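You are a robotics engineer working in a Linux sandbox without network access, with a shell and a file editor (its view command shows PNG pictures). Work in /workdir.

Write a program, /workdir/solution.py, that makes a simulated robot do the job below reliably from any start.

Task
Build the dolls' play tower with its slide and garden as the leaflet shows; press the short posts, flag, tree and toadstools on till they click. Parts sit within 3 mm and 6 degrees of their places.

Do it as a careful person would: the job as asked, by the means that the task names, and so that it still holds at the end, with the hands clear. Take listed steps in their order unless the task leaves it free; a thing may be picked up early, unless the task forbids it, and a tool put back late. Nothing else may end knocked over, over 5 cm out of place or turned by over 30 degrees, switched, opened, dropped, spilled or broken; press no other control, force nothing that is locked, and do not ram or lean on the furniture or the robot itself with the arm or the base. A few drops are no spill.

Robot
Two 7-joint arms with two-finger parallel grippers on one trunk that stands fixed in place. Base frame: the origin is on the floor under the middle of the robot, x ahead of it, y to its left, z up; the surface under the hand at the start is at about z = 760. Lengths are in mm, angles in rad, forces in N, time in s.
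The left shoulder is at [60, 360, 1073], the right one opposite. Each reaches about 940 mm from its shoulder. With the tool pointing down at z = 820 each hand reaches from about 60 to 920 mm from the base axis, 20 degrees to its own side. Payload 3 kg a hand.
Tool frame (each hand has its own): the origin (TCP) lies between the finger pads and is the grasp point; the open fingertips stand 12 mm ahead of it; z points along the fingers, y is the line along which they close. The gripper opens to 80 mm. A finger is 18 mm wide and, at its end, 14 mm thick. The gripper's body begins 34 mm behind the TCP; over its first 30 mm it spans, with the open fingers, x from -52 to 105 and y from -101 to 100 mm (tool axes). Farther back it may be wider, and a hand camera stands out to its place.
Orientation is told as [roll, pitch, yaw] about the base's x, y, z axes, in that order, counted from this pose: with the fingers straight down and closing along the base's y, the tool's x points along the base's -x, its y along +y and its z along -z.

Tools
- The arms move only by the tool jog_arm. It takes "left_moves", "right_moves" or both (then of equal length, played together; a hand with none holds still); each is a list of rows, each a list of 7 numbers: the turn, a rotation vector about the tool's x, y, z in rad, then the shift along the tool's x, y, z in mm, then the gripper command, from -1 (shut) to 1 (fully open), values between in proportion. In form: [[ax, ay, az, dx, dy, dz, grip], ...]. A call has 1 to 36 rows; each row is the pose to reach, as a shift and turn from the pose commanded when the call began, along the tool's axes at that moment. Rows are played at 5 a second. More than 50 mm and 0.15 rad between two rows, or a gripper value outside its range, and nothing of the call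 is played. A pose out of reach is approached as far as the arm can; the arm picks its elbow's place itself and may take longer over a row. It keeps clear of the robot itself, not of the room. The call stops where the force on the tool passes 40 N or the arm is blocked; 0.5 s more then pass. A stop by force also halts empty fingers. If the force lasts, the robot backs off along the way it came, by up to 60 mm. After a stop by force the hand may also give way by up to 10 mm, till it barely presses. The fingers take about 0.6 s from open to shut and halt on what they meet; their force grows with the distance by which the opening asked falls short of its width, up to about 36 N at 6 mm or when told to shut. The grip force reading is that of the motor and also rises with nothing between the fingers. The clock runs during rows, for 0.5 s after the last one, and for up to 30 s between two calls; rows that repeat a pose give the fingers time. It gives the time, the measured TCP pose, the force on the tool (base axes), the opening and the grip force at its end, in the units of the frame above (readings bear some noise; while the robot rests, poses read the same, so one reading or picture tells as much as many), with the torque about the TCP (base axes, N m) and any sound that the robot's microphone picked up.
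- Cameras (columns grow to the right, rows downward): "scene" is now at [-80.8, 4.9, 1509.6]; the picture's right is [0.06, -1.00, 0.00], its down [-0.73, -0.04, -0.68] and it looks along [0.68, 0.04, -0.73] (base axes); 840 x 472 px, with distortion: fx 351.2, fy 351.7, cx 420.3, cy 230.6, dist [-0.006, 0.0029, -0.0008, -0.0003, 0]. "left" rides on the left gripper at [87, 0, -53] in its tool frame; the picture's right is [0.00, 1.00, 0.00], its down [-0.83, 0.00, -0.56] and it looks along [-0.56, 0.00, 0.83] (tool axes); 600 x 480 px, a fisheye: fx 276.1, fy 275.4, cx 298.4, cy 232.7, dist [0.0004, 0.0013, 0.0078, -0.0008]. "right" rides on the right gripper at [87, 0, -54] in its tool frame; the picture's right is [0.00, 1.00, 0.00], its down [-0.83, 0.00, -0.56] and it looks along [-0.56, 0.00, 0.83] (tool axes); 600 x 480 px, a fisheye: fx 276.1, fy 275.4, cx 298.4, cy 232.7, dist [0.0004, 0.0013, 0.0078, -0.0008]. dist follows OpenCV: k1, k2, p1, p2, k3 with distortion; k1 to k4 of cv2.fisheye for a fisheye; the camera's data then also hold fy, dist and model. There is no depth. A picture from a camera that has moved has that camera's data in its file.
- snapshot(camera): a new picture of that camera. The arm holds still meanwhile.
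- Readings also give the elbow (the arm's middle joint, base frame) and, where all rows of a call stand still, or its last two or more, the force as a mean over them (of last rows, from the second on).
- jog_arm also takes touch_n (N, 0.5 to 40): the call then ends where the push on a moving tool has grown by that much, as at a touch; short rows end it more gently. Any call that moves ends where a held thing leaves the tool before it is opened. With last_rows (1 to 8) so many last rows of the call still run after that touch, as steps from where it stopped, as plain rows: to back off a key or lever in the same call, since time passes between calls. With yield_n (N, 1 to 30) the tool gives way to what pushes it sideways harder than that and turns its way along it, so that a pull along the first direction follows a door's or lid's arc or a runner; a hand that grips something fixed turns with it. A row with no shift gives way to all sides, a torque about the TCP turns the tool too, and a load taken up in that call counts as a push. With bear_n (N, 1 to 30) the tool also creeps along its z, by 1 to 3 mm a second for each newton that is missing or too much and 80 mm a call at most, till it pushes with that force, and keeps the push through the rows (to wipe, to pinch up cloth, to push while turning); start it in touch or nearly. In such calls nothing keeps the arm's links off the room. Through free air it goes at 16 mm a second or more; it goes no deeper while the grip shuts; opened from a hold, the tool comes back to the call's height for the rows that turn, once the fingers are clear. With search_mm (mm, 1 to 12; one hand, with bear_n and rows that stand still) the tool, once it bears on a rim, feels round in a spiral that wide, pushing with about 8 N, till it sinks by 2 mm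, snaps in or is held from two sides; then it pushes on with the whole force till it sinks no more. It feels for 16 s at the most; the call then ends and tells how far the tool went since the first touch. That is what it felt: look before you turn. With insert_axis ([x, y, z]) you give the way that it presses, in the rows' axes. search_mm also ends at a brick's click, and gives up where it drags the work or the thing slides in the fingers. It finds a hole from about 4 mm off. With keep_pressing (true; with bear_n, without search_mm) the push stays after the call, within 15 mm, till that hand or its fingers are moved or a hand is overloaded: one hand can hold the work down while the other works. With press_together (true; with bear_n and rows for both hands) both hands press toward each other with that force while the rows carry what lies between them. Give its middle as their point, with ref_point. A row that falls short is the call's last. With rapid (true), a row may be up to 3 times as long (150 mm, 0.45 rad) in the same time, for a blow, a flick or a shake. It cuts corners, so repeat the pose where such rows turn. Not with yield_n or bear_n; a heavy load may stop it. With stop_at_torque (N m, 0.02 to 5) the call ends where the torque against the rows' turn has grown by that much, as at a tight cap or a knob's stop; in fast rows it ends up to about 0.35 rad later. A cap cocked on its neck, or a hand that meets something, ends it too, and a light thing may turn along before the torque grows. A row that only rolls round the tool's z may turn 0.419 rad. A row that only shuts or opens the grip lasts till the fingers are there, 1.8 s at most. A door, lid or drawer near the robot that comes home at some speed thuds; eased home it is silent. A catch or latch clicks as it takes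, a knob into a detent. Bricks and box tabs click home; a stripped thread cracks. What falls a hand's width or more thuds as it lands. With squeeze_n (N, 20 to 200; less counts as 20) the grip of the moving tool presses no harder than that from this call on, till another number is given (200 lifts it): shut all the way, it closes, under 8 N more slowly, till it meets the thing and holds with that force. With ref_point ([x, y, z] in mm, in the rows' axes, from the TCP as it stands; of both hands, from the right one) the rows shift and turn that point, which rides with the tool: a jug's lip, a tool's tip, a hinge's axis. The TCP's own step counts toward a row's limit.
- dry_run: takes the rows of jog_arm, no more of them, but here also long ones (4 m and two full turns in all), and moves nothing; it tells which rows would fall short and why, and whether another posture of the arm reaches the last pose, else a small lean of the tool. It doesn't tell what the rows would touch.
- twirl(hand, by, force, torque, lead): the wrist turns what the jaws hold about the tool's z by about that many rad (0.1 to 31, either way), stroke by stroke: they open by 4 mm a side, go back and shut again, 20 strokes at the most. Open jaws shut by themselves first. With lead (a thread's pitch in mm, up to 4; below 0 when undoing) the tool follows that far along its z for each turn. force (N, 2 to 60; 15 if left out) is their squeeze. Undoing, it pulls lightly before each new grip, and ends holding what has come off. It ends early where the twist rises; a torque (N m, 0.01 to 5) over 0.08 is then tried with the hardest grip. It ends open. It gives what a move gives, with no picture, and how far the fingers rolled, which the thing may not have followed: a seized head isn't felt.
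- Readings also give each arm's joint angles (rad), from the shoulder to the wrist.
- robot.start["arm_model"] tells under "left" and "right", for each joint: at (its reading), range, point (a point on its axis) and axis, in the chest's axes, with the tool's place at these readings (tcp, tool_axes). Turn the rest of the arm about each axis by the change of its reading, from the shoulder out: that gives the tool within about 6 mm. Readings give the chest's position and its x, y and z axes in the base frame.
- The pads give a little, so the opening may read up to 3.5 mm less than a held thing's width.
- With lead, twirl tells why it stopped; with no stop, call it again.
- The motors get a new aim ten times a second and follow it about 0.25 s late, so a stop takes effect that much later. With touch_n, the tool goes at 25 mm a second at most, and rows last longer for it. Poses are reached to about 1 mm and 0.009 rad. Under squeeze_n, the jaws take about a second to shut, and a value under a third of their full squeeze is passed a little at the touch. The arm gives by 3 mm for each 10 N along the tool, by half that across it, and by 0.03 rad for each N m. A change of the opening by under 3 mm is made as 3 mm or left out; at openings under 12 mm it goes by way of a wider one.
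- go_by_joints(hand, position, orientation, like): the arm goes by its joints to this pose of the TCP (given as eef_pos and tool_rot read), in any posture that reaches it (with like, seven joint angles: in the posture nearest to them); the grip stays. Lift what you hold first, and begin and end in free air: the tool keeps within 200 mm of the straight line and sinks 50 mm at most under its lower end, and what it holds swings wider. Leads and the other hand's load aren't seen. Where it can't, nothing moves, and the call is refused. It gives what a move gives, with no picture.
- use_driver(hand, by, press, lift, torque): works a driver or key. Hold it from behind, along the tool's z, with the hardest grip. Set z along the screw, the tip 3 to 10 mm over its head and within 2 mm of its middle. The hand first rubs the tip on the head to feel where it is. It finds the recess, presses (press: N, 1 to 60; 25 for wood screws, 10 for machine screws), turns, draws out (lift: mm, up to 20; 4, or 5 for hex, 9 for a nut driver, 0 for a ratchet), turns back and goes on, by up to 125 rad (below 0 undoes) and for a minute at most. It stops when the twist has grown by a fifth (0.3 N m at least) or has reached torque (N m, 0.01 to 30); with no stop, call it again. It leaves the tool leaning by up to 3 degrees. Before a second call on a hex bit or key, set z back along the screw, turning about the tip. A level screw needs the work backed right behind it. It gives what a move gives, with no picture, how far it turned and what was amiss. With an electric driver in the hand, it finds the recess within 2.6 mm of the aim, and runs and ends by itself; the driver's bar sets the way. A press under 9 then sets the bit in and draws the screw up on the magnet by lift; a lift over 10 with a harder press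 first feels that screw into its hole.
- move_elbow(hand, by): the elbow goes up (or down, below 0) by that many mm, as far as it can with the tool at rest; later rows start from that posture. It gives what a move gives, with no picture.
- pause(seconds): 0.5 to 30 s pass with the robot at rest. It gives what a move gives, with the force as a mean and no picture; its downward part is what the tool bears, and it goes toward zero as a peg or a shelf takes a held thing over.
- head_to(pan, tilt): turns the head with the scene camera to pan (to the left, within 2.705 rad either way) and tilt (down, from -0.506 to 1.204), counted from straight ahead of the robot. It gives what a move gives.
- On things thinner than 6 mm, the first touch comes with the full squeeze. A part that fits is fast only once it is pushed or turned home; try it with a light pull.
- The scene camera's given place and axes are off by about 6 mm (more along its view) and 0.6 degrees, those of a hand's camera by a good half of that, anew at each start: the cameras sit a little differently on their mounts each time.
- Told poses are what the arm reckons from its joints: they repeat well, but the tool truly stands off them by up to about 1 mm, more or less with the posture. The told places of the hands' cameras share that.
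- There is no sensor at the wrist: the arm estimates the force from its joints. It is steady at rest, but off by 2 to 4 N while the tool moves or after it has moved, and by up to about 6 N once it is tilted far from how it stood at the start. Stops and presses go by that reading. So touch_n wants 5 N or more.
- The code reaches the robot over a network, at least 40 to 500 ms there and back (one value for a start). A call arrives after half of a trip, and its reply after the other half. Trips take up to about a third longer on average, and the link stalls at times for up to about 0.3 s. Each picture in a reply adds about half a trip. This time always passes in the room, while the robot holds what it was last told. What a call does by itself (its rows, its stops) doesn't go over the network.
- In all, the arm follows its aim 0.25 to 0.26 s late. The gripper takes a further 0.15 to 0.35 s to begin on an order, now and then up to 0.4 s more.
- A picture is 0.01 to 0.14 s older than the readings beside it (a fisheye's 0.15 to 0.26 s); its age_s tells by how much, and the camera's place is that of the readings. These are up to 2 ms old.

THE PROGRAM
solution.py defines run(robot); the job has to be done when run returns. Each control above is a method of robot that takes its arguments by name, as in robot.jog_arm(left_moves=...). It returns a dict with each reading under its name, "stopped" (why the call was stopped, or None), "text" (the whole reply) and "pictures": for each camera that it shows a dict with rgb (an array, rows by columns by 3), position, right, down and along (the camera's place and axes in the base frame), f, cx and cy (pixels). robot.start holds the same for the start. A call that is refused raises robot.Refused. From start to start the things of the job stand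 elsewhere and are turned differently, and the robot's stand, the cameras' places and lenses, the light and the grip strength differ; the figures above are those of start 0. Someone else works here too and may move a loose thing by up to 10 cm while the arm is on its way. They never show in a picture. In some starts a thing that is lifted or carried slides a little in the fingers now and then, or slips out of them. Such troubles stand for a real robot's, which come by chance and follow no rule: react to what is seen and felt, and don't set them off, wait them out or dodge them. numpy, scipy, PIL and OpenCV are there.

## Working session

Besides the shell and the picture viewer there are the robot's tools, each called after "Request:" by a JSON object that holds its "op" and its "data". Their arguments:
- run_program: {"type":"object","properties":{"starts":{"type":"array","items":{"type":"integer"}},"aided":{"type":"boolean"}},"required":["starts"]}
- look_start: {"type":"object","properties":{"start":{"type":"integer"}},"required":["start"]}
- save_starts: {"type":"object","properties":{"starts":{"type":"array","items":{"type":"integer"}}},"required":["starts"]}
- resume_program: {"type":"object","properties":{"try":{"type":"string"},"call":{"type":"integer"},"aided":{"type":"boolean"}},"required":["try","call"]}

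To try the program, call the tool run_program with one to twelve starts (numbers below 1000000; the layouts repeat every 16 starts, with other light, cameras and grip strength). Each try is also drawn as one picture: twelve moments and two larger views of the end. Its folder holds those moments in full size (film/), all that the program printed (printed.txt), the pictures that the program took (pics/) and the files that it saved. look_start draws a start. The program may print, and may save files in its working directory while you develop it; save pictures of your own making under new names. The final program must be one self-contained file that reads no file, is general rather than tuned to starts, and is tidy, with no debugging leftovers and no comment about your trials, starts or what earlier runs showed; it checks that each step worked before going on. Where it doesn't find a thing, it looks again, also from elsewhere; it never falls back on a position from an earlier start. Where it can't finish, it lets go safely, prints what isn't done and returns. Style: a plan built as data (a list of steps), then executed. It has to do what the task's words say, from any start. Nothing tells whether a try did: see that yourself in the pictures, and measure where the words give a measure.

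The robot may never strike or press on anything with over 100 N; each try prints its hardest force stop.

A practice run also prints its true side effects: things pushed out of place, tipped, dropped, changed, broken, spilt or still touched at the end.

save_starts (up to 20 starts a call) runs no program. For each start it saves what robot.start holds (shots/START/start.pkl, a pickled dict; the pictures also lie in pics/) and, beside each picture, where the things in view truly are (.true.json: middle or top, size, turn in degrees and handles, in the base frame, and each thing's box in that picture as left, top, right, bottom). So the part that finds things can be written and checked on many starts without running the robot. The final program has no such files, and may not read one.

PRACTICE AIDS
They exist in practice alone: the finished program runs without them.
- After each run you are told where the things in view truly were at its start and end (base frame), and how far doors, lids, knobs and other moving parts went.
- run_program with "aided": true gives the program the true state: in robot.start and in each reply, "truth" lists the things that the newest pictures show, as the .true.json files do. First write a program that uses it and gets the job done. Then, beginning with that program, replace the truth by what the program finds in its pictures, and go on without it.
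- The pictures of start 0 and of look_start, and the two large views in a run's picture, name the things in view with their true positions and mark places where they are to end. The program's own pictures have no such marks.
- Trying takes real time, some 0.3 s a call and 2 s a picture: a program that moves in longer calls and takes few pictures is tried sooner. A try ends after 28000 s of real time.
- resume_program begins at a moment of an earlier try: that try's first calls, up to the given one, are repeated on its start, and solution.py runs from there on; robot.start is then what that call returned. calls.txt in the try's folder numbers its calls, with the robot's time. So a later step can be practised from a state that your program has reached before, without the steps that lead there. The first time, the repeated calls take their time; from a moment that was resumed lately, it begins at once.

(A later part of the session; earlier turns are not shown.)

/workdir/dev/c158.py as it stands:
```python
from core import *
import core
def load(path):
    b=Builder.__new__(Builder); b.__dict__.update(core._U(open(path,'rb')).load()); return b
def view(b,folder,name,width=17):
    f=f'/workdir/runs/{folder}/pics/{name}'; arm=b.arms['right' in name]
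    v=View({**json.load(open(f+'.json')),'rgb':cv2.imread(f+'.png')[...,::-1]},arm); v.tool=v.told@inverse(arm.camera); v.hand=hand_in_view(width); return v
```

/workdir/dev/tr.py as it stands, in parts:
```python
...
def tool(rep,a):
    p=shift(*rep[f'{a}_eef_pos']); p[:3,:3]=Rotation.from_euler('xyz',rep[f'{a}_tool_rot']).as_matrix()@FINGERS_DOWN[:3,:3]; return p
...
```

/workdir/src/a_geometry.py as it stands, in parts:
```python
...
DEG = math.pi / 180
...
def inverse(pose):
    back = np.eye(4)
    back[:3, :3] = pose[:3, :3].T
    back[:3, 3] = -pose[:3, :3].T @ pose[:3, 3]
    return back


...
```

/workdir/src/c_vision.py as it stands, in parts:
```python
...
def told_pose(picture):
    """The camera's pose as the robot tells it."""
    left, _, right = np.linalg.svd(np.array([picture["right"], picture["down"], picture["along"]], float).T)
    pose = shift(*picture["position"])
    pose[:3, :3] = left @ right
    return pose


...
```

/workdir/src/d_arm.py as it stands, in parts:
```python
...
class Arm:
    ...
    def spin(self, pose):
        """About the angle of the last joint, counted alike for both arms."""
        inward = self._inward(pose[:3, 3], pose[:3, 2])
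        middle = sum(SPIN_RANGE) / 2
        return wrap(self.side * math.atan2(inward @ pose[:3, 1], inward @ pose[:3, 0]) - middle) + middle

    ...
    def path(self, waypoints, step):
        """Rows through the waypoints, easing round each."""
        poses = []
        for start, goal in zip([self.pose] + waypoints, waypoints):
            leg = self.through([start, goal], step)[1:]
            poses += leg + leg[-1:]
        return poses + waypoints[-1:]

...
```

```bash
cd /workdir && grep -n -A12 "def outlook" src/d_arm.py; cat > dev/t158f.py <<'E'
from c158 import *
b=load('/tmp/s158.pkl')
fs=sorted(glob.glob('/workdir/runs/060_start158/pics/*.json'),key=lambda f:int(os.path.basename(f).split('_')[0]))
for f in fs:
    n=os.path.basename(f)[:-5]
    if 186<=int(n.split('_')[0])<=246 or 340<int(n.split('_')[0])<=700:
        j=json.load(open(f)); P=told_pose(j); arm=b.arms['right' in n]; tool=P@inverse(arm.camera)
        print(n,(P[:3,3]+210*P[:3,2]).round(),tool[:3,3].round(),round(arm.spin(tool)/DEG), end=' | ' )
E
python dev/t158f.py | fold -w 4000 | head -c 9000
```

```text
155:    def outlook(self, target, distance_off, spin, tilt):
156-        """The tool's pose from which the camera looks at the target, as nearly as the arm reaches."""
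157-        toward = target - self.shoulder
158-        pose = turn(z=math.atan2(toward[1], toward[0]) + self.side * spin) @ turn(y=tilt) @ FINGERS_DOWN
159-        pose[:3, 3] = target - apply(pose @ self.camera, UP * distance_off)
160-        return self.drawn_in(pose)
161-
162-    def _rows(self, poses):
163-        steps = [inverse(self.pose) @ pose for pose in poses]
164-        return [[*map(float, rotation_vector(step)), *map(float, step[:3, 3]), self.opening / 40 - 1] for step in steps]
165-
166-    def _order(self, control, **arguments):
167-        try:
186_left [696.  12. 724.] [653.  34. 838.] 2 | 195_left [689.  16. 753.] [645.  38. 867.] 2 | 197_left [646.  18. 775.] [653.  38. 897.] -82 | 199_left [638. 302. 809.] [591. 314. 924.] -11 | 201_left [638. 302. 809.] [591. 314. 924.] -11 | 204_left [739. 226. 780.] [726. 197. 900.] 78 | 206_left [737. 227. 780.] [716. 231. 903.] 0 | 208_left [738. 228. 780.] [741. 260. 901.] -88 | 211_left [740. 225. 781.] [751. 226. 904.] -170 | 215_left [687. 183. 771.] [671. 155. 891.] 78 | 217_left [685. 181. 771.] [664. 187. 893.] 0 | 219_left [686. 183. 771.] [691. 215. 891.] -88 | 221_left [687. 182. 771.] [698. 182. 895.] -170 | 224_left [635. 301. 808.] [589. 313. 923.] -11 | 226_left [646. 301. 749.] [599. 313. 863.] -11 | 231_left [778.  55. 768.] [732.  39. 882.] 45 | 233_left [776.  54. 735.] [731.  38. 849.] 46 | 235_left [777.  53. 724.] [731.  37. 839.] 46 | 244_left [773.  51. 751.] [727.  36. 865.] 46 | 246_left [740.  21. 774.] [730.  40. 897.] -39 | 342_left [649.  53. 781.] [648.  68. 905.] -59 | 344_left [668.  73. 813.] [646.  72. 935.] 25 | 347_left [909. 228. 804.] [832. 228. 901.] 12 | 349_left [938. 227. 746.] [859. 226. 842.] 11 | 351_left [938. 227. 746.] [860. 226. 842.] 11 | 353_left [851. 233. 780.]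 [838. 203. 901.] 77 | 355_left [844. 232. 780.] [823. 235. 902.] 0 | 357_left [846. 233. 780.] [848. 265. 901.] -87 | 359_left [868. 229. 780.] [878. 230. 904.] -170 | 362_left [851. 232. 783.] [838. 202. 903.] 77 | 365_left [843. 228. 783.] [822. 231. 905.] 0 | 367_left [843. 224. 783.] [846. 257. 903.] -87 | 369_left [867. 224. 783.] [878. 225. 907.] -170 | 371_left [910. 320. 816.] [846. 319. 923.] 3 | 373_left [927. 322. 756.] [863. 321. 863.] 4 | 379_left [536.  28. 755.] [472.  28. 861.] 44 | 381_left [535.  30. 721.] [471.  28. 828.] 45 | 383_left [535.  30. 711.] [471.  28. 818.] 46 | 387_left [523.  29. 751.] [459.  28. 857.] 46 | 389_left [850. 225. 779.] [838. 196. 899.] 77 | 391_left [842. 222. 780.] [821. 225. 903.] 0 | 393_left [843. 220. 780.] [845. 252. 900.] -87 | 395_left [867. 219. 780.] [877. 220. 904.] -170 | 399_left [859. 314. 784.] [850. 283. 904.] 77 | 401_left [853. 308. 783.] [832. 309. 906.] 0 | 403_left [854. 305. 783.] [852. 337. 903.] -87 | 405_left [877. 307. 783.] [887. 310. 907.] -170 | 408_left [759. 289. 780.] [748. 258. 900.] 78 | 410_left [756. 288. 781.] [735. 290. 903.] 0 | 412_left [757. 291. 779.] [757. 323. 899.] -88 | 415_left [759. 288. 781.] [770. 290. 905.] -170 | 418_left [855. 262. 782.] [843. 233. 902.] 77 | 420_left [849. 260. 783.] [827. 261. 905.] 0 | 422_left [849. 257. 783.] [849. 289. 903.] -87 | 424_left [872. 257. 782.] [883. 259. 906.] -170 | 427_left [857. 276. 795.] [845. 246. 915.] 77 | 429_left [849. 272. 794.] [827. 274. 917.] 0 | 432_left [850. 271. 794.] [850. 303. 914.] -87 | 434_left [873. 270. 794.] [884. 272. 918.] -170 | 437_left [794.  41. 780.] [775.  15. 900.] 77 | 439_left [789.  43. 779.] [769.  50. 902.] 0 | 441_left [790.  42. 781.] [799.  74. 901.] -87 | 443_left [802.  38. 780.] [813.  36. 904.]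 -170 | 446_left [834. 150. 780.] [818. 122. 900.] 77 | 448_left [825. 147. 780.] [804. 152. 902.] 0 | 451_left [825. 143. 779.] [830. 174. 900.] -87 | 453_left [850. 143. 779.] [860. 142. 903.] -170 | 456_left [847. 222. 807.] [834. 192. 927.] 77 | 458_left [840. 220. 807.] [818. 224. 929.] 0 | 460_left [841. 219. 806.] [844. 251. 926.] -87 | 462_left [865. 216. 807.] [876. 218. 930.] -170 | 465_left [672.  37. 779.] [651.  13. 900.] 78 | 467_left [670.  38. 780.] [650.  47. 902.] 0 | 470_left [671.  38. 800.] [683.  69. 920.] -88 | 472_left [671.  37. 780.] [682.  35. 904.] -170 | 475_left [835. 174. 834.] [820. 146. 954.] 77 | 477_left [826. 177. 835.] [806. 181. 958.] 0 | 479_left [829. 177. 834.] [833. 209. 954.] -87 | 481_left [845. 172. 835.] [856. 172. 959.] -170 | 485_right [733. -97. 772.] [715. -71. 891.] 78 | 487_right [731. -97. 772.] [ 711. -103.  893.] 0 | 490_right [732. -99. 772.] [ 739. -129.  892.] -88 | 492_right [733. -97. 772
.] [744. -96. 895.] -170 | 495_right [ 627. -100.  772.] [608. -75. 891.] 78 | 497_right [ 625. -100.  772.] [ 605. -108.  893.] 0 | 499_right [ 625. -102.  772.] [ 635. -132.  891.] -88 | 501_right [ 629. -101.  771.] [638. -99. 894.] -170 | 504_right [ 764. -209.  779.] [ 751. -181.  899.] 77 | 506_right [ 760. -208.  781.] [ 739. -211.  903.] 0 | 508_right [ 762. -210.  780.] [ 765. -242.  899.] -88 | 511_right [ 764. -209.  780.] [ 775. -210.  903.] -170 | 514_right [ 839. -176.  779.] [ 825. -148.  899.] 77 | 516_right [ 831. -173.  780.] [ 811. -177.  902.] 0 | 518_right [ 817. -173.  900.] [ 820. -205. 1019.] -87 | 520_right [ 855. -169.  779.] [ 867. -169.  902.] -170 | 523_right [ 827. -164.  866.] [ 812. -136.  985.] 76 | 525_right [ 817. -159.  866.] [ 797. -163.  988.] 0 | 527_right [ 816. -157.  886.] [ 820. -189.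 1005.] -87 | 529_right [ 845. -155.  866.] [ 856. -155.  989.] -170 | 534_left [450. 209. 779.] [432. 182. 899.] 79 | 536_left [450. 207. 780.] [430. 214. 902.] 0 | 538_left [451. 209. 780.] [458. 240. 900.] -89 | 540_left [463. 203. 781.] [473. 201. 904.] -170 | 543_left [620. 181. 793.] [603. 154. 914.] 78 | 545_left [617. 181. 773.] [597. 187. 896.] 0 | 547_left [619. 182. 774.] [626. 214. 894.] -88 | 549_left [620. 181. 773.] [631. 179. 897.] -170 | 551_left [548.  18. 782.] [524.  -3. 902.] 78 | 553_left [547.  20. 781.] [529.  31. 903.] 0 | 555_left [548.  21. 781.] [564.  49. 901.] -88 | 558_left [550.  18. 781.] [559.  15. 905.] -169 | 561_left [642. 181. 772.] [626. 154. 892.] 78 | 563_left [639. 182. 772.] [619. 187. 894.] 0 | 565_left [640. 182. 772.] [646. 214. 892.] -88 | 567_left [643. 181. 772.] [654. 180. 896.] -170 | 572_right [ 451. -133.  780.] [ 430. -109.  899.] 79 | 574_right [ 448. -133.  780.] [ 429. -142.  901.] 0 | 576_right [ 451. -135.  780.] [ 463. -164.  900.] -89 | 578_right [ 452. -133.  780.] [ 462. -131.  903.] -170 | 582_right [ 614. -283.  837.] [ 603. -254.  956.] 78 | 584_right [ 612. -282.  856.] [ 591. -283.  978.] 0 | 586_right [ 614. -283.  936.] [ 614. -314. 1055.] -88 | 588_right [ 613. -283.  876.] [ 625. -285.  999.] -170 | 590_right [626. -22. 868.] [604.   1. 988.] 78 | 592_right [624. -26. 868.] [605. -35. 990.] 0 | 595_right [625. -26. 869.] [638. -55. 988.] -88 | 597_right [627. -25. 868.] [637. -23. 991.] -170 | 601_left [462. 456. 780.] [463. 424. 900.] 80 | 603_left [455. 458. 781.] [434. 453. 903.] 0 | 605_left [454. 463. 780.] [443. 493. 900.] -90 | 608_left [480. 465. 780.] [489. 470. 904.] -169 | 611_left [596. 556. 821.] [600. 525. 941.] 78 | 613_left [595. 557. 781.] [575. 548. 904.] 0 | 615_left [594. 556. 801.]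 [581. 586. 921.] -89 | 618_left [597. 557. 781.] [606. 563. 905.] -170 | 621_left [577. 584. 801.] [582. 553. 922.] 78 | 623_left [574. 583. 781.] [555. 574. 904.] 0 | 625_left [574. 585. 781.] [559. 612. 901.] -88 | 627_left [577. 584. 781.] [585. 591. 905.] -170 | 629_left [588. 548. 763.] [590. 491. 873.] -84 | 631_left [588. 548. 763.] [590. 491. 873.] -84 | 633_left [589. 586. 819.] [595. 555. 939.] 78 | 636_left [586. 586. 780.] [567. 577. 902.] 0 | 638_left [587. 588. 780.] [571. 616. 900.] -88 | 640_left [588. 588. 780.] [597. 594. 904.] -169 | 642_left [588. 548. 762.] [592. 493. 873.] -88 | 644_left [586. 601. 702.] [591. 546. 813.] -88 | 651_left [584. 603. 700.] [589. 547. 811.] -87 | 653_left [589. 549. 762.] [594. 494. 873.] -88 | 655_left [589. 549. 762.] [594. 494. 873.] -88 | 657_left [590. 586. 820.] [596. 554. 940.] 79 | 659_left [586. 586. 780.] [567. 577. 902.] 0 | 661_left [588. 588. 780.] [571. 616. 900.] -88 | 663_left [588. 588. 780.] [597. 594. 904.] -170 | 666_left [635. 572. 781.] [609. 628. 889.] -26 | 668_left [631. 541. 721.] [606. 597. 829.] -27 | 671_left [633. 563. 760.] [608. 619. 868.] -27 | 673_left [593. 571. 820.] [598. 540. 940.] 78 | 675_left [590. 569. 780.] [570. 561. 903.] 0 | 677_left [590. 571. 780.] [576. 599. 900.] -88 | 679_left [592. 571. 780.] [600. 577. 904.] -170 | 682_left [634. 588.
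 861.] [639. 556. 981.] 78 | 684_left [633. 588. 780.] [613. 579. 903.] 0 | 686_left [633. 589. 801.] [618. 617. 921.] -88 | 688_left [634. 589. 840.] [643. 595. 964.] -170 | 691_left [765. 290. 781.] [754. 260. 901.] 78 | 693_left [761. 290. 780.] [740. 291. 902.] 0 | 695_left [763. 292. 780.] [763. 323. 900.] -88 | 699_left [764. 289. 780.] [775. 291. 904.] -170 | 
```

```bash
cd /workdir && for f in runs/*/trace.txt; do if grep -q -E "locate railing|still there railing|faint railing" $f; then echo "== $f"; grep -E "locate railing|still there railing|faint railing|TROUBLE|== railing|state railing|placed railing" $f | cut -c1-150 | head -24; fi; done | tail -230
```

```text
[117] TROUBLE not where it was: railing
[145] still there railing
[216] TROUBLE the held thing left the tool (emulated)
[244] locate railing [897.  94. 785.] | 8 [916.  90. 774.] 90 0.13 0.40 | 8 [899.  84. 792.] 65 0.16 0.40 | 5 [901.  87. 781.] 77 0.14 0.29
[244] locate railing [697. 117. 790.] | 187 [689. 124. 767.] 22 0.53 0.64 | 118 [689. 130. 769.] 31 0.40 0.62 | 56 [689. 107. 803.] 148 0.32 0.50
== runs/021_start39/trace.txt
[192] TROUBLE not where it was: tall post
[270] state railing 1
[270] == railing railing 1 left 0 0 (0, 0, 33) 0.3
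[308] placed railing 1 [ 0.67 -0.77 -0.79] [0.19 0.01 0.34] 0.84 0.89 492 plate [613.84 -61.02 760.  ]
[308] state railing 2
[308] == railing railing 2 left 16 16 (0, 0, 33) 2.2
[312] TROUBLE the railing does not show clearly
[322] locate railing [826. 126. 787.] | 461 [825. 126. 765.] 0 0.62 0.92 | 457 [825. 126. 765.] 0 0.61 0.92 | 453 [826. 126. 765.] 0 0.61 0.92
[322] == railing railing 2 left 16 16 (0, 0, 33) 2.4
[348] placed railing 2 [-0.18  1.69  0.49] [-0.13  0.15 -0.06] 0.89 0.92 516 plate [613.62 -60.07 760.  ]
[620] placed railing 1 [1.12 1.76 0.81] [-0.14  0.14 -4.1 ] 0.48 0.8 88 plate [608.23 -66.24 760.  ]
[620] placed railing 2 [0.73 0.37 0.26] [-0.3  -0.03 -0.27] 0.98 0.99 140 plate [608.23 -66.24 760.  ]
== runs/021_start44/trace.txt
[197] TROUBLE stopped in row 29 (left hand): the held thing left the tool; the commanded pose is now the measured one
[240] TROUBLE not where it was: tall post
[244] TROUBLE the plate is not where it was
[330] TROUBLE not where it was: railing
[362] locate railing [721.  88. 773.] | 89 [739.  73. 772.] 128 0.45 0.82 | 77 [699.  84. 756.] 83 0.43 0.81 | 67 [704.  85. 747.] 59 0.40 0.80
[362] locate railing [728. 119. 788.] | 444 [731. 121. 766.] 0 0.65 0.76 | 390 [731. 126. 767.] 7 0.64 0.81 | 214 [731. 121. 809.] 172 0.51 0.74
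[362] state railing 1
[362] == railing railing 1 left 0 0 (0, 0, 33) 0.3
[386] placed railing 1 [0.93 0.79 0.31] [-0.2   0.01  0.36] 0.89 0.95 579 plate [634.83  -4.73 760.  ]
[386] state railing 2
[386] == railing railing 2 left 24 24 (0, 0, 33) 3.6
[415] placed railing 2 [-0.09  0.32  0.92] [ 0.24  0.19 -0.03] 0.85 0.93 472 plate [634.76  -5.08 760.  ]
[657] placed railing 1 [ 0.93  0.01 -0.07] [-0.09  0.15 -0.13] 0.86 0.96 269 plate [634.21  -3.13 760.  ]
[657] placed railing 2 [-0.    0.01  0.12] [ 0.   -0.    0.02] 0.36 0.68 1 plate [634.21  -3.13 760.  ]
== runs/021_start48/trace.txt
[114] TROUBLE there is no free way for the hand
[254] TROUBLE not where it was: railing
[284] still there railing
[284] state railing 1
[284] == railing railing 1 left 0 0 (0, 0, 33) 0.3
[310] placed railing 1 [0.   0.17 0.01] [ 0.35 -0.23  0.54] 0.9 0.95 625 plate [541.78 107.52 760.  ]
[310] state railing 2
[310] == railing railing 2 left 0 0 (0, 0, 33) 1.6
[335] placed railing 2 [1.5  1.54 0.74] [ 0.18 -0.    0.42] 0.88 0.93 635 plate [541.43 106.53 760.  ]
[586] placed railing 2 [ 0.06  0.05 -0.78] [ 0.11 -0.16  0.69] 0.64 0.82 105 plate [542.13 107.95 760.  ]
[586] placed railing 1 [-0.08  0.65 -0.06] [-0.19  0.11  0.38] 0.92 0.95 178 plate [542.13 107.95 760.  ]
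== runs/026_start52/trace.txt
[124] TROUBLE not where it was: railing
[149] still there railing
[171] TROUBLE not where it was: railing
[182] locate railing [687. 118. 785.] | 442 [688. 124. 765.] 0 0.63 0.83 | 436 [688. 124. 765.] 0 0.63 0.83 | 434 [688. 124. 765.] 0 0.62 0.83
[286] state railing 1
[286] == railing railing 1 left 16 16 (0, 0, 33) 2.4
[311] placed railing 1 [-0.81 -0.78  0.19] [-0.06 -0.06  0.39] 0.8 0.84 535 plate [628.05 -59.27 760.  ]
[311] state railing 2
[311] == railing railing 2 left 16 16 (-21, 0, 33) 6.1
[331] placed railing 2 [-0.11  0.24 -0.27] [-0.48  0.11  0.12] 0.62 0.7 291 plate [627.91 -59.78 760.  ]
[341] placed railing 2 [0.78 0.27 1.89] [-0.17 -0.23  0.49] 0.45 0.69 281 plate [630.92 -57.97 760.  ]
[341] placed railing 1 [-1.18 -0.28  0.71] [-0.07 -0.26 -2.  ] 0.39 0.73 240 plate [630.92 -57.97 760.  ]
[341] placed railing 2 [0.77 0.39 1.86] [-0.17 -0.22  0.47] 0.45 0.69 279 plate [630.92 -58.08 760.  ]
[351] placed railing 2 [ 0.86  0.96 -0.17] [-0.26 -0.05  0.42] 0.52 0.76 445 plate [629.96 -58.9  760.  ]
[351] placed railing 1 [-1.25 -0.29  0.71] [-0.1  -0.19 -2.04] 0.41 0.72 255 plate [630.91 -57.97 760.  ]
[360] placed railing 1 [-0.13 -0.04 -0.45] [ 0.52 -0.23 -0.99] 0.42 0.75 347 plate [630.62 -58.23 760.  ]
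[360] state railing 1
[378] locate railing [ 598. -200.  771.] | 39 [ 592. -218.  779.] 151 0.28 0.64 | 33 [ 578. -217.  739.] 31 0.26 0.68 | 33 [ 582. -206.  774.] 156 0.2
[387] locate railing [ 660. -196.  774.] | 12 [ 665. -207.  742.] 29 0.18 0.46 | 12 [ 661. -213.  736.] 18 0.17 0.52 | 8 [ 648. -201.  782.] 161 0.15 
[387] locate railing [602. -17. 858.] | 63 [607. -20. 826.] 2 0.37 0.58 | 61 [607. -21. 826.] 0 0.32 0.57 | 17 [601. -15. 843.] 31 0.22 0.43
[407] locate railing [813.  51. 859.] | 22 [821.  62. 889.] 106 0.25 0.34 | 5 [841.  31. 854.] 68 0.15 0.30 | 5 [834.  75. 859.] 55 0.13 0.31
[419] locate railing [ 778. -217.  845.] | 1 [ 787. -212.  865.] 106 0.10 0.15 | 1 [ 763. -212.  879.] 169 0.08 0.13 | 1 [ 747. -205.  863.] 106 0.08 
[441] locate railing [955.  24. 848.] | 238 [955.   8. 829.] 21 0.61 0.92 | 189 [933.  22. 861.] 140 0.59 0.81 | 110 [959.  46. 837.] 59 0.48 0.82
[441] TROUBLE no hand can bring the part to its place
== runs/026_start58/trace.txt
[775] locate railing [ 559. -107.  778.] | 46 [567. -97. 787.] 153 0.40 0.89 | 38 [ 553. -114.  783.] 155 0.37 0.84 | 34 [565. -98. 755.] 46 0.34 0.72
[784] locate railing [ 619. -109.  778.] | 108 [622. -97. 796.] 153 0.44 0.75 | 60 [ 618. -102.  749.] 7 0.34 0.88 | 54 [ 612. -102.  785.] 141 0.37 0
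[793] locate railing [ 572. -318.  770.] | 11 [ 594. -316.  763.] 100 0.25 0.38 | 9 [ 546. -333.  745.] 93 0.23 0.40 | 7 [ 574. -320.  781.] 143 0.20 
[810] locate railing [ 576. -103.  775.] | 51 [ 603. -108.  792.] 143 0.39 0.79 | 45 [ 567. -115.  790.] 153 0.39 0.86 | 44 [ 554. -108.  772.] 86 0.4
[818] locate railing [438.  -3. 812.] | 6 [431.  12. 793.] 23 0.14 0.38 | 6 [442.   5. 814.] 137 0.17 0.40 | 6 [436.  16. 784.] 30 0.18 0.39
[836] locate railing [ 640. -109.  776.] | 54 [ 622. -110.  749.] 53 0.37 0.77 | 51 [ 618. -110.  769.] 79 0.36 0.73 | 45 [ 641. -102.  787.] 179 0.34
[859] locate railing [549. -93. 773.] | 50 [553. -96. 790.] 173 0.40 0.82 | 47 [ 561. -100.  739.] 21 0.35 0.82 | 44 [ 530. -100.  776.] 123 0.37 0.79
[869] locate railing [649. -98. 771.] | 43 [ 645. -105.  749.] 22 0.33 0.77 | 42 [657. -99. 773.] 130 0.32 0.75 | 41 [ 634. -107.  742.] 46 0.29 0.81
[897] locate railing [595. -87. 776.] | 45 [ 591. -102.  744.] 5 0.34 0.88 | 41 [612. -99. 784.] 146 0.35 0.82 | 39 [ 583. -102.  746.] 8 0.33 0.85
[907] locate railing [627. -91. 774.] | 46 [652. -98. 775.] 115 0.35 0.77 | 39 [ 614. -103.  764.] 75 0.33 0.70 | 38 [ 624. -102.  744.] 13 0.29 0.86
[919] locate railing [510.  16. 777.] | 0 [508.   1. 763.] 34 0.01 0.00 | 0 [496.  22. 799.] 145 0.01 0.00 | 0 [523.  14. 768.] 35 0.01 0.00
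[937] locate railing [422.  16. 807.] | 12 [403.  17. 797.] 80 0.29 0.37 | 3 [433.  -5. 821.] 134 0.12 0.36 | 3 [430.  11. 797.] 33 0.12 0.35
[947] locate railing [585. 187. 771.] | 29 [570. 188. 754.] 49 0.27 0.39 | 14 [582. 184. 749.] 8 0.19 0.40 | 11 [575. 183. 740.] 25 0.20 0.37
[956] locate railing [517. 383. 778.] | 26 [527. 401. 777.] 123 0.27 0.50 | 26 [501. 382. 747.] 45 0.26 0.51 | 22 [490. 393. 778.] 137 0.26 0.49
[986] locate railing [ 937. -592.  778.] | 65 [ 930. -588.  766.] 61 0.46 0.75 | 39 [ 929. -621.  795.] 115 0.41 0.67 | 38 [ 934. -626.  787.] 117 0.3
[1001] locate railing [1019. -515.  785.] | 142 [1040. -504.  776.] 68 0.70 0.92 | 130 [1048. -516.  767.] 55 0.67 0.94 | 128 [1040. -550.  768.] 62 0
[1011] locate railing [ 564. -101.  775.] | 54 [555. -99. 788.] 178 0.36 0.86 | 51 [ 534. -103.  751.] 63 0.38 0.81 | 51 [555. -92. 798.] 151 0.33 0.7
[1021] locate railing [ 625. -104.  775.] | 93 [630. -95. 800.] 152 0.39 0.73 | 47 [ 646. -109.  792.] 142 0.35 0.81 | 41 [ 618. -103.  783.] 150 0.31
[1031] locate railing [ 571. -308.  779.] | 6 [ 589. -309.  748.] 41 0.18 0.37 | 5 [ 559. -323.  781.] 123 0.17 0.33 | 5 [ 581. -299.  781.] 124 0.15 
[1051] locate railing [ 606. -107.  776.] | 149 [621. -98. 795.] 151 0.50 0.77 | 60 [ 597. -100.  748.] 12 0.33 0.88 | 45 [ 583. -104.  776.] 102 0.35
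[1075] locate railing [649. -98. 771.] | 46 [ 654. -111.  781.] 134 0.34 0.78 | 45 [657. -99. 774.] 131 0.34 0.74 | 35 [ 649. -108.  789.] 172 0.29 0.
[1094] locate railing [ 549. -102.  775.] | 117 [557. -94. 795.] 154 0.45 0.73 | 57 [557. -97. 790.] 165 0.35 0.83 | 51 [ 560. -105.  741.] 21 0.36 0.
[1102] locate railing [438.  -3. 811.] | 5 [425.  20. 824.] 106 0.16 0.34 | 4 [456.  11. 791.] 41 0.16 0.31 | 3 [441.   9. 812.] 143 0.17 0.35
[1127] locate railing [595. -86. 776.] | 42 [594. -98. 786.] 174 0.30 0.93 | 42 [ 592. -101.  744.] 7 0.30 0.91 | 33 [ 600. -102.  744.] 7 0.26 0.90
== runs/027_start52/trace.txt
[131] TROUBLE not where it was: railing
[159] locate railing [686. 120. 786.] | 421 [687. 124. 765.] 0 0.62 0.80 | 420 [687. 124. 765.] 0 0.62 0.80 | 407 [687. 124. 766.] 0 0.61 0.80
[300] state railing 1
[300] == railing railing 1 left 16 16 (0, 0, 33) 2.3
[313] TROUBLE not where it was: tall post
[333] placed railing 1 [-1.04 -0.77 -0.02] [-0.03 -0.53  0.28] 0.76 0.83 511 plate [627.43 -61.38 760.  ]
[341] state railing 2
[341] == railing railing 2 left 16 16 (-21, 0, 33) 5.6
[364] placed railing 2 [-1.11  0.06  0.27] [-0.2  -0.08 -0.27] 0.59 0.69 293 plate [627.12 -61.82 760.  ]
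[373] placed railing 2 [-0.48  0.13  0.98] [-0.05 -0.4   0.  ] 0.47 0.65 302 plate [629.97 -60.26 760.  ]
[373] placed railing 1 [-1.41 -0.23  0.2 ] [-0.   -0.34 -1.91] 0.4 0.72 246 plate [629.97 -60.26 760.  ]
[612] placed railing 2 [-0.27  0.37 -2.33] [ 0.01 -0.08 -1.36] 0.61 0.85 38 plate [629.41 -62.55 760.  ]
[612] placed railing 1 [-1.34  0.59 -0.58] [-0.17 -0.27 -3.18] 0.51 0.8 166 plate [629.41 -62.55 760.  ]
== runs/027_start78/trace.txt
[282] state railing 1
[282] == railing railing 1 left 8 8 (21, 0, 33) 2.4
[291] TROUBLE stopped in row 4 (left hand): the held thing left the tool; the commanded pose is now the measured one
[311] locate railing [714. 182. 770.] | 39 [704. 181. 776.] 156 0.31 0.74 | 37 [719. 169. 734.] 18 0.31 0.74 | 34 [731. 182. 772.] 141 0.30 0.70
[320] locate railing [939. 181. 785.] | 12 [968. 194. 769.] 66 0.18 0.48 | 9 [977. 174. 781.] 90 0.13 0.46 | 8 [940. 211. 789.] 103 0.17 0.39
[320] locate railing [748. 224. 793.] | 394 [770. 224. 781.] 51 0.70 0.87 | 241 [732. 225. 788.] 92 0.57 0.81 | 225 [748. 225. 773.] 7 0.52 0.73
[320] == railing railing 1 left 24 24 (0, 0, 33) 3.0
[346] placed railing 1 [-0.52 -0.66 -1.14] [0.13 0.93 0.17] 0.89 0.94 600 plate [668.17  31.21 760.  ]
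[346] state railing 2
[346] == railing railing 2 left 27 24 (-21, 0, 33) 5.3
[373] placed railing 2 [-0.45  0.19 -1.83] [ 0.01 -0.62 -1.12] 0.68 0.92 255 plate [668.65  30.86 760.  ]
[381] placed railing 2 [-0.38  0.57  1.32] [-0.15  0.09 -0.97] 0.6 0.83 456 plate [668.44  30.98 760.  ]
[381] placed railing 1 [-0.91 -0.66  0.28] [-0.    0.39  0.04] 0.75 0.87 510 plate [668.44  30.98 760.  ]
[634] placed railing 2 [-0.35  0.13  2.49] [-0.08  0.24 -0.73] 0.52 0.81 41 plate [666.2  30.2 760. ]
[634] placed railing 1 [-0.8  -0.47  0.43] [0.   0.35 0.1 ] 0.8 0.86 299 plate [666.2  30.2 760. ]
== runs/030_start75/trace.txt
[182] TROUBLE not where it was: railing
[212] still there railing
[287] state railing 1
[287] == railing railing 1 right 8 8 (0, 0, 33) 0.5
[313] placed railing 1 [ 0.73 -1.34  1.51] [-0.86  0.51  0.24] 0.85 0.94 803 plate [524.62 -73.59 760.  ]
[313] state railing 2
[313] == railing railing 2 left 8 8 (0, 0, 33) 1.7
[340] placed railing 2 [-0.18 -0.19  1.3 ] [0.09 0.09 0.15] 0.88 0.93 565 plate [523.9  -75.87 760.  ]
[349] placed railing 1 [ 0.61 -0.19 -0.39] [-0.32  0.33  0.11] 0.68 0.89 417 plate [524.65 -73.96 760.  ]
[349] placed railing 2 [ 0.53  0.51 -0.82] [-0.58  0.19 -0.21] 0.65 0.93 434 plate [524.65 -73.96 760.  ]
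[599] placed railing 1 [ 0.96  0.51 -0.24] [0.06 0.13 0.22] 0.78 0.98 236 plate [527.16 -73.78 760.  ]
[599] placed railing 2 [0.04 0.23 3.72] [ 0.06  0.03 -0.22] 0.44 0.57 9 plate [527.16 -73.78 760.  ]
== runs/030_start95/trace.txt
[266] state railing 1
[266] == railing railing 1 left 8 8 (0, 0, 33) 1.9
[293] placed railing 1 [ 0.79  0.6  -1.36] [-0.04  0.42 -0.25] 0.76 0.83 475 plate [620.16 -63.26 760.  ]
[293] state railing 2
[293] == railing railing 2 left 16 16 (0, 0, 33) 4.3
[321] placed railing 2 [ 1.25  0.08 -4.14] [ 0.05  0.52 -0.02] 0.65 0.78 305 plate [620.6  -63.14 760.  ]
[330] placed railing 1 [0.64 0.85 0.42] [-0.01  0.33 -0.05] 0.62 0.73 393 plate [617.96 -64.46 760.  ]
[330] placed railing 2 [ 0.85  0.14 -0.35] [-0.05 -0.05  0.22] 0.52 0.73 348 plate [617.96 -64.46 760.  ]
[570] placed railing 1 [-1.03  1.66 -0.54] [-0.68 -0.38 -0.53] 0.15 0.86 46 plate [615.48 -65.03 760.  ]
[570] placed railing 2 [ 0.01  0.23 -2.9 ] [ 0.01 -0.03 -0.55] 0.41 0.81 22 plate [615.48 -65.03 760.  ]
[570] placed railing 1 [-1.72  1.79 -1.19] [-0.86 -0.7   1.96] 0.24 0.85 74 plate [615.48 -65.02 760.  ]
[579] placed railing 1 [-0.2   0.24 -4.1 ] [-0.21 -0.12  4.23] 0.35 0.8 78 plate [615.53 -65.04 760.  ]
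[579] state railing 1
[579] TROUBLE no hand can bring the part to its place
[597] locate railing [ 628. -198.  784.] | 55 [ 617. -214.  778.] 161 0.38 0.83 | 50 [ 618. -201.  742.] 28 0.35 0.78 | 31 [ 614. -204.  788.] 157 0.3
[608] locate railing [622.  73. 783.] | 190 [616.  89. 793.] 149 0.61 0.90 | 186 [626.  65. 754.] 31 0.62 0.89 | 177 [607.  72. 763.] 52 0.59 0.85
[617] locate railing [574.  75. 779.] | 68 [560.  78. 784.] 127 0.44 0.86 | 62 [585.  86. 788.] 152 0.39 0.82 | 60 [583.  73. 746.] 17 0.38 0.95
[629] still there railing
[629] TROUBLE no hand can bring the part to its place
[647] locate railing [ 627. -198.  784.] | 51 [ 640. -213.  776.] 148 0.38 0.78 | 49 [ 609. -214.  775.] 133 0.36 0.73 | 49 [ 604. -202.  744.] 36 0.3
[659] locate railing [624.  73. 783.] | 123 [616.  71. 762.] 47 0.53 0.85 | 61 [620.  89. 793.] 150 0.35 0.92 | 51 [648.  79. 779.] 133 0.40 0.89
[668] locate railing [576.  74. 779.] | 126 [580.  89. 793.] 151 0.51 0.80 | 65 [568.  89. 779.] 142 0.41 0.86 | 51 [584.  72. 747.] 18 0.35 0.94
[690] locate railing [ 668. -201.  779.] | 39 [ 679. -200.  743.] 43 0.30 0.72 | 38 [ 656. -217.  778.] 142 0.30 0.70 | 37 [ 655. -203.  783.] 154 0.3
[700] locate railing [ 576. -202.  784.] | 59 [ 551. -218.  780.] 142 0.40 0.84 | 41 [ 576. -217.  785.] 153 0.33 0.86 | 24 [ 555. -203.  790.] 137 0.
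== runs/031_start94/trace.txt
[236] TROUBLE the hand met something
[250] TROUBLE the hand met something
[259] TROUBLE the deck does not show clearly
[288] still there railing
== runs/033_start73/trace.txt
[266] state railing 1
[266] == railing railing 1 left 8 8 (0, 0, 33) 0.6
[295] placed railing 1 [ 0.81 -0.19 -1.76] [ 0.77  0.27 -0.32] 0.83 0.92 599 plate [615.82  -8.67 760.  ]
[295] state railing 2
[295] == railing railing 2 left 24 24 (0, 0, 33) 2.9
[299] TROUBLE the railing does not show clearly
[318] locate railing [997. 138. 783.] | 89 [997. 112. 769.] 55 0.48 0.81 | 87 [988. 130. 788.] 151 0.49 0.90 | 87 [1002.  153.  761.] 59 0.50 0.82
[318] locate railing [875. 182. 790.] | 497 [872. 181. 766.] 0 0.60 0.89 | 497 [872. 181. 766.] 0 0.60 0.90 | 497 [872. 181. 766.] 0 0.60 0.89
[318] == railing railing 2 left 24 24 (0, 0, 33) 3.1
[359] placed railing 2 [-0.26  1.94  2.26] [-0.8  -0.07 -0.04] 0.82 0.94 539 plate [614.25  -7.5  760.  ]
[369] placed railing 1 [0.75 0.58 0.49] [ 0.1   0.07 -0.34] 0.66 0.78 470 plate [616.45  -9.25 760.  ]
[369] placed railing 2 [0.13 0.27 0.07] [-0.03  0.02  0.19] 0.76 0.92 472 plate [616.45  -9.25 760.  ]
== runs/033_start92/trace.txt
[252] TROUBLE not where it was: railing
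[280] locate railing [733. 118. 787.] | 326 [732. 117. 764.] 0 0.56 0.79 | 267 [732. 123. 765.] 9 0.55 0.81 | 150 [732. 116. 807.] 180 0.45 0.68
[280] state railing 1
[280] == railing railing 1 left 0 0 (0, 0, 33) 0.2
[300] placed railing 1 [-0.81 -0.7  -2.14] [ 0.05 -0.18  0.46] 0.89 0.94 498 plate [657.86 -42.7  760.  ]
[300] state railing 2
[300] == railing railing 2 left 24 24 (0, 0, 33) 3.6
[323] placed railing 2 [-1.4  -0.29 -1.16] [ 0.19 -0.19 -0.65] 0.79 0.9 312 plate [658.51 -43.36 760.  ]
[332] placed railing 1 [-1.01 -0.29  0.22] [-0.06 -0.14  0.59] 0.85 0.91 511 plate [658.87 -45.03 760.  ]
[332] placed railing 2 [-1.21 -0.06  0.57] [ 0.07 -0.25 -0.44] 0.74 0.85 501 plate [658.87 -45.03 760.  ]
== runs/036_start65/trace.txt
[266] TROUBLE the plate is not where it was
[334] state railing 1
[334] == railing railing 1 left 8 8 (0, 0, 33) 0.5
[362] placed railing 1 [-0.89  0.21 -1.99] [ 0.36 -0.33  0.84] 0.77 0.88 420 plate [692.72 -25.57 760.  ]
[362] state railing 2
[362] == railing railing 2 left 24 24 (0, 0, 33) 1.3
[366] TROUBLE the railing does not show clearly
[385] locate railing [947. 154. 789.] | 39 [947. 153. 755.] 19 0.33 0.73 | 27 [937. 140. 773.] 73 0.30 0.68 | 27 [938. 167. 771.] 39 0.28 0.60
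[385] locate railing [823. 174. 788.] | 392 [822. 174. 766.] 0 0.55 0.89 | 386 [822. 173. 765.] 1 0.61 0.90 | 383 [822. 174. 765.] 0 0.55 0.89
[385] == railing railing 2 left 24 24 (0, 0, 33) 1.5
[410] placed railing 2 [-1.55  0.89  1.1 ] [ 0.34 -0.03 -0.54] 0.91 0.95 715 plate [691.3 -21.8 760. ]
[421] placed railing 1 [ 0.36  0.77 -6.94] [-0.23 -0.   -0.46] 0.36 0.75 150 plate [692.06 -23.92 760.  ]
[421] placed railing 2 [-0.84  0.38 -0.04] [-0.03 -0.29  0.18] 0.65 0.93 322 plate [692.06 -23.92 760.  ]
[421] placed railing 1 [ 0.36  0.77 -7.01] [-0.24 -0.02 -0.49] 0.36 0.76 150 plate [692.05 -23.92 760.  ]
[430] placed railing 1 [ 0.9   0.97 -0.7 ] [ 0.18 -0.03  0.53] 0.48 0.76 308 plate [691.99 -24.63 760.  ]
== runs/036_start71/trace.txt
[105] TROUBLE not where it was: railing
[131] locate railing [687. 125. 787.] | 456 [688. 123. 765.] 0 0.66 0.84 | 432 [688. 123. 765.] 0 0.64 0.85 | 352 [688. 122. 765.] 1 0.67 0.83
[297] state railing 1
[297] == railing railing 1 left 0 0 (0, 0, 33) 0.2
[324] placed railing 1 [0.44 0.06 1.11] [-0.23  0.05  0.75] 0.87 0.92 680 plate [610.81 -60.09 760.  ]
[324] state railing 2
[324] == railing railing 2 left 16 16 (0, 0, 33) 2.2
[344] placed railing 2 [ 0.9  -0.55  0.15] [0.04 0.27 0.63] 0.81 0.91 398 plate [611.31 -59.76 760.  ]
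[354] placed railing 1 [-0.38 -0.01  1.64] [0.25 0.09 0.24] 0.58 0.78 332 plate [610.91 -58.82 760.  ]
[354] placed railing 2 [ 0.53 -0.09  1.11] [-0.32 -0.07  0.61] 0.71 0.96 397 plate [610.91 -58.82 760.  ]
== runs/051_start86/trace.txt
[135] TROUBLE not where it was: railing
[162] still there railing
[280] state railing 1
[280] == railing railing 1 left 8 8 (0, 0, 33) 1.9
[307] placed railing 1 [-0.63 -0.99 -0.23] [ 0.26  0.14 -0.42] 0.88 0.93 530 plate [606.05  32.05 760.  ]
[307] state railing 2
[307] == railing railing 2 left 24 24 (0, 0, 33) 4.6
[327] placed railing 2 [-0.08  0.08 -1.06] [0.1  0.15 0.46] 0.66 0.81 356 plate [605.72  31.62 760.  ]
[335] placed railing 2 [-0.39 -0.14 -0.06] [0.01 0.36 0.07] 0.62 0.8 402 plate [605.95  31.94 760.  ]
[335] placed railing 1 [-0.66 -0.84 -0.13] [-0.11  0.02 -0.45] 0.63 0.76 377 plate [605.95  31.94 760.  ]
```

```bash
cd /workdir && grep -H "locate railing" runs/*/trace.txt | sed 's#runs/##; s#/trace.txt##' | python -c "
import sys,re
rows=[]
for l in sys.stdin:
    p=l.split('|'); m=re.match(r'\s*(\d+) \[(.*?)\] (\d+) ([\d.]+) ([\d.]+)',p[1])
    if m and float(m[4])>0.45 and float(m[5])>0.6: rows.append((p[0].split(' locate')[0],int(m[1]),m[2],m[3],m[4],m[5]))
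for r in sorted(rows,key=lambda r:r[1]): print(*r)
"; ls dev/st | head -30; sed -n 1,40p dev/drop.py
```

```text
state_219.pkl
state_229.pkl
state_290.pkl
state_389.pkl
state_406.pkl
state_474.pkl
state_543.pkl
state_556.pkl


# dev only: drops parts on purpose and skips clicks
_D={}
def _setup(b):
    if not _D:
        rnd=np.random.default_rng(int(abs(_R[0].start['left_eef_pos'][0]*10+np.asarray(_R[0].start['pictures']['left']['rgb']).sum()))+_CFG.get('seed',0))
        kinds=[_KINDS[k] for k in _CFG.get('kinds',[k.name for k,_ in KIT])]
        chosen=[kinds[i] for i in rnd.permutation(len(kinds))[:_CFG.get('drops',0)]]
        _D['drop']={[s for s in PLAN if s.kind is k][rnd.integers(sum(s.kind is k for s in PLAN))].name:rnd.uniform(0.05,0.95) for k in chosen}
        cl=[s.name for s in PLAN if s.clicks]
        _D['noclick']={cl[i] for i in rnd.permutation(len(cl))[:_CFG.get('noclick',0)]}
        print('DROPS',{k:round(v,2) for k,v in _D['drop'].items()},'NOCLICK',_D['noclick'])
_travel=Surveyor.travel
def _dropping(self,arm,goal):
    hold=self.hold
    if hold and hold.arm is arm and self.aim:
        _setup(self); step=self.open_steps()[0]
        if step.name in _D['drop'] and step.kind is hold.part.kind:
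            f=_D['drop'].pop(step.name)
            poses=arm.path(Planner(self.table,hold.part).route(arm,goal,hold.width,hold.load),30)
            arm.play(poses[:max(int(f*len(poses)),1)]); trace('DROP',step.name,hold.pose[:3,3])
            arm.grip(80); arm.grip(0)
            raise Trouble('the held thing left the tool (emulated)')
    return _travel(self,arm,goal)
Surveyor.travel=_dropping
_click=Handler.click
def _noclick(self,arm,before):
    _setup(self); step=self.open_steps()[0]
    if step.name in _D['noclick']:
        _D['noclick'].discard(step.name); trace('NOCLICK',step.name); return arm.clicks>before
    return _click(self,arm,before)
Handler.click=_noclickTraceback (most recent call last):
  File "<string>", line 5, in <module>
    p=l.split('|'); m=re.match(r'\s*(\d+) \[(.*?)\] (\d+) ([\d.]+) ([\d.]+)',p[1])
                                                                             ~^^^
IndexError: list index out of range
```

```bash
cd /workdir && grep -H "locate railing" runs/*/trace.txt | sed 's#runs/##; s#/trace.txt##' | python -c "
import sys,re
rows=[]
for l in sys.stdin:
    p=l.split('|')
    if len(p)<2: continue
    m=re.match(r'\s*(\d+) \[(.*?)\] (\d+) ([\d.]+) ([\d.]+)',p[1])
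    if m and float(m[4])>0.45 and float(m[5])>0.6: rows.append((p[0].split(' locate')[0],int(m[1]),m[2],m[3],m[4],m[5]))
for r in sorted(rows,key=lambda r:r[1]): print(*r)
"; grep -l -i "railing" runs/0{3[7-9],[45]*,60}*/printed.txt | while read f; do echo "$f: $(grep -i railing $f | cut -c1-70| tr '\n' ';' | cut -c1-400)"; done
```

```text
026_start58:[1204] 58 1021. -540.  784. 100 0.49 0.86
026_start58:[986] 65  930. -588.  766. 61 0.46 0.75
030_start95:[1048] 65 669.  67. 755. 56 0.46 0.82
030_start95:[1564] 66 697.  81. 782. 146 0.47 0.87
030_start95:[1021] 73 568.  82. 759. 90 0.48 0.85
030_start95:[1930] 74  596. -210.  772. 123 0.49 0.83
030_start95:[1079] 75  598. -213.  776. 128 0.49 0.83
030_start95:[1770] 76 555.  80. 771. 93 0.49 0.82
030_start95:[1341] 77  589. -216.  781. 154 0.48 0.90
026_start52:[487] 85 959. -10. 849. 100 0.54 0.93
026_start52:[460] 87 983.  31. 845. 98 0.59 0.86
030_start95:[1802] 87  565. -203.  744. 24 0.47 0.91
030_start95:[829] 88  587. -218.  783. 153 0.53 0.83
033_start73:[318] 89 997. 112. 769. 55 0.48 0.81
030_start95:[1603] 90  573. -217.  782. 151 0.51 0.93
026_start52:[532] 97 943.   7. 856. 105 0.52 0.89
030_start95:[856] 108  565. -218.  783. 156 0.50 0.84
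026_start52:[550] 109 973.  35. 849. 91 0.58 0.94
026_start52:[541] 110 972.  35. 848. 91 0.58 0.96
026_start52:[559] 114 973.  35. 849. 91 0.59 0.94
026_start52:[577] 117 973.  35. 849. 91 0.60 0.95
026_start52:[523] 118 965.  40. 854. 103 0.57 0.93
026_start52:[568] 118 973.  35. 848. 90 0.60 0.95
030_start95:[659] 123 616.  71. 762. 47 0.53 0.85
030_start95:[1267] 125 925.  73. 796. 147 0.48 0.82
030_start95:[668] 126 580.  89. 793. 151 0.51 0.80
030_start95:[1700] 126 564.  89. 792. 123 0.51 0.75
026_start52:[496] 128 965.  40. 853. 102 0.59 0.92
026_start52:[505] 133 966.  41. 853. 101 0.60 0.92
026_start52:[469] 134 965.  41. 854. 102 0.60 0.90
030_start95:[1311] 134 675.  65. 758. 41 0.52 0.80
026_start58:[1001] 142 1040. -504.  776. 68 0.70 0.92
026_start52:[451] 143 971.  24. 845. 89 0.64 0.96
026_start52:[478] 143 972.  25. 844. 87 0.63 0.94
026_start52:[514] 147 972.  25. 844. 87 0.64 0.95
030_start95:[1205] 147 582.  89. 791. 151 0.53 0.81
026_start58:[1051] 149 621. -98. 795. 151 0.50 0.77
030_start95:[1443] 154 633.  87. 792. 149 0.57 0.90
030_start95:[1453] 160 568.  77. 770. 63 0.55 0.80
030_start95:[1504] 175 648.  84. 788. 118 0.67 0.87
020_start31:[244] 187 689. 124. 767. 22 0.53 0.64
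030_start95:[608] 190 616.  89. 793. 149 0.61 0.90
030_start95:[1760] 196 614.  65. 754. 31 0.63 0.86
030_start95:[922] 223 633.  68. 759. 34 0.66 0.87
026_start52:[441] 238 955.   8. 829. 21 0.61 0.92
030_start95:[726] 238 679.  65. 759. 32 0.76 0.94
030_start95:[1258] 259 668.  65. 756. 32 0.77 0.97
033_start92:[280] 326 732. 117. 764. 0 0.56 0.79
018_start31:[362] 345 688. 124. 766. 0 0.59 0.76
020_start28:[314] 357 734. 120. 766. 7 0.62 0.81
036_start65:[385] 392 822. 174. 766. 0 0.55 0.89
027_start78:[320] 394 770. 224. 781. 51 0.70 0.87
027_start52:[159] 421 687. 124. 765. 0 0.62 0.80
018_start31:[182] 441 689. 124. 765. 0 0.64 0.83
026_start52:[182] 442 688. 124. 765. 0 0.63 0.83
021_start44:[362] 444 731. 121. 766. 0 0.65 0.76
017_start19:[141] 448 710. 171. 765. 0 0.61 0.87
017_start25:[257] 456 735. 181. 764. 0 0.59 0.84
036_start71:[131] 456 688. 123. 765. 0 0.66 0.84
021_start39:[322] 461 825. 126. 765. 0 0.62 0.92
033_start73:[318] 497 872. 181. 766. 0 0.60 0.89
018_start26:[207] 687 638. 224. 776. 90 0.64 0.85
018_start26:[409] 692 618. 214. 778. 99 0.72 0.93
020_start26:[439] 709 741. 183. 778. 100 0.71 0.95
018_start26:[431] 812 598. 221. 777. 97 0.75 0.92
020_start27:[340] 945 642.  80. 765. 90 0.73 0.96
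runs/051_start86/printed.txt: short post 2: not where it was: railing;
runs/052_start81/printed.txt: railing 2: the railing does not sit in its place;
runs/053_start142/printed.txt: deck: not where it was: railing;
runs/059_start103/printed.txt: short post 1: not where it was: railing;
runs/059_start118/printed.txt: railing 1: stopped in row 4 (left hand): the held thing left the tool;;
runs/060_start124/printed.txt: slide: not where it was: railing;
runs/060_start143/printed.txt: short post 2: not where it was: railing;
runs/060_start158/printed.txt: short post 4: not where it was: railing;railing 2: the railing does not show clearly;railing 2: no hand can bring the part to its place;railing 2: not where it was: railing;railing 2: the fingers shut to 0.0 mm;railing 2: not where it was: railing;railing 2: the railing does not show clearly;railing 2: the fingers shut to 0.0 mm;railing 2: the railing does not show clearly;railing 2: the fingers s
```

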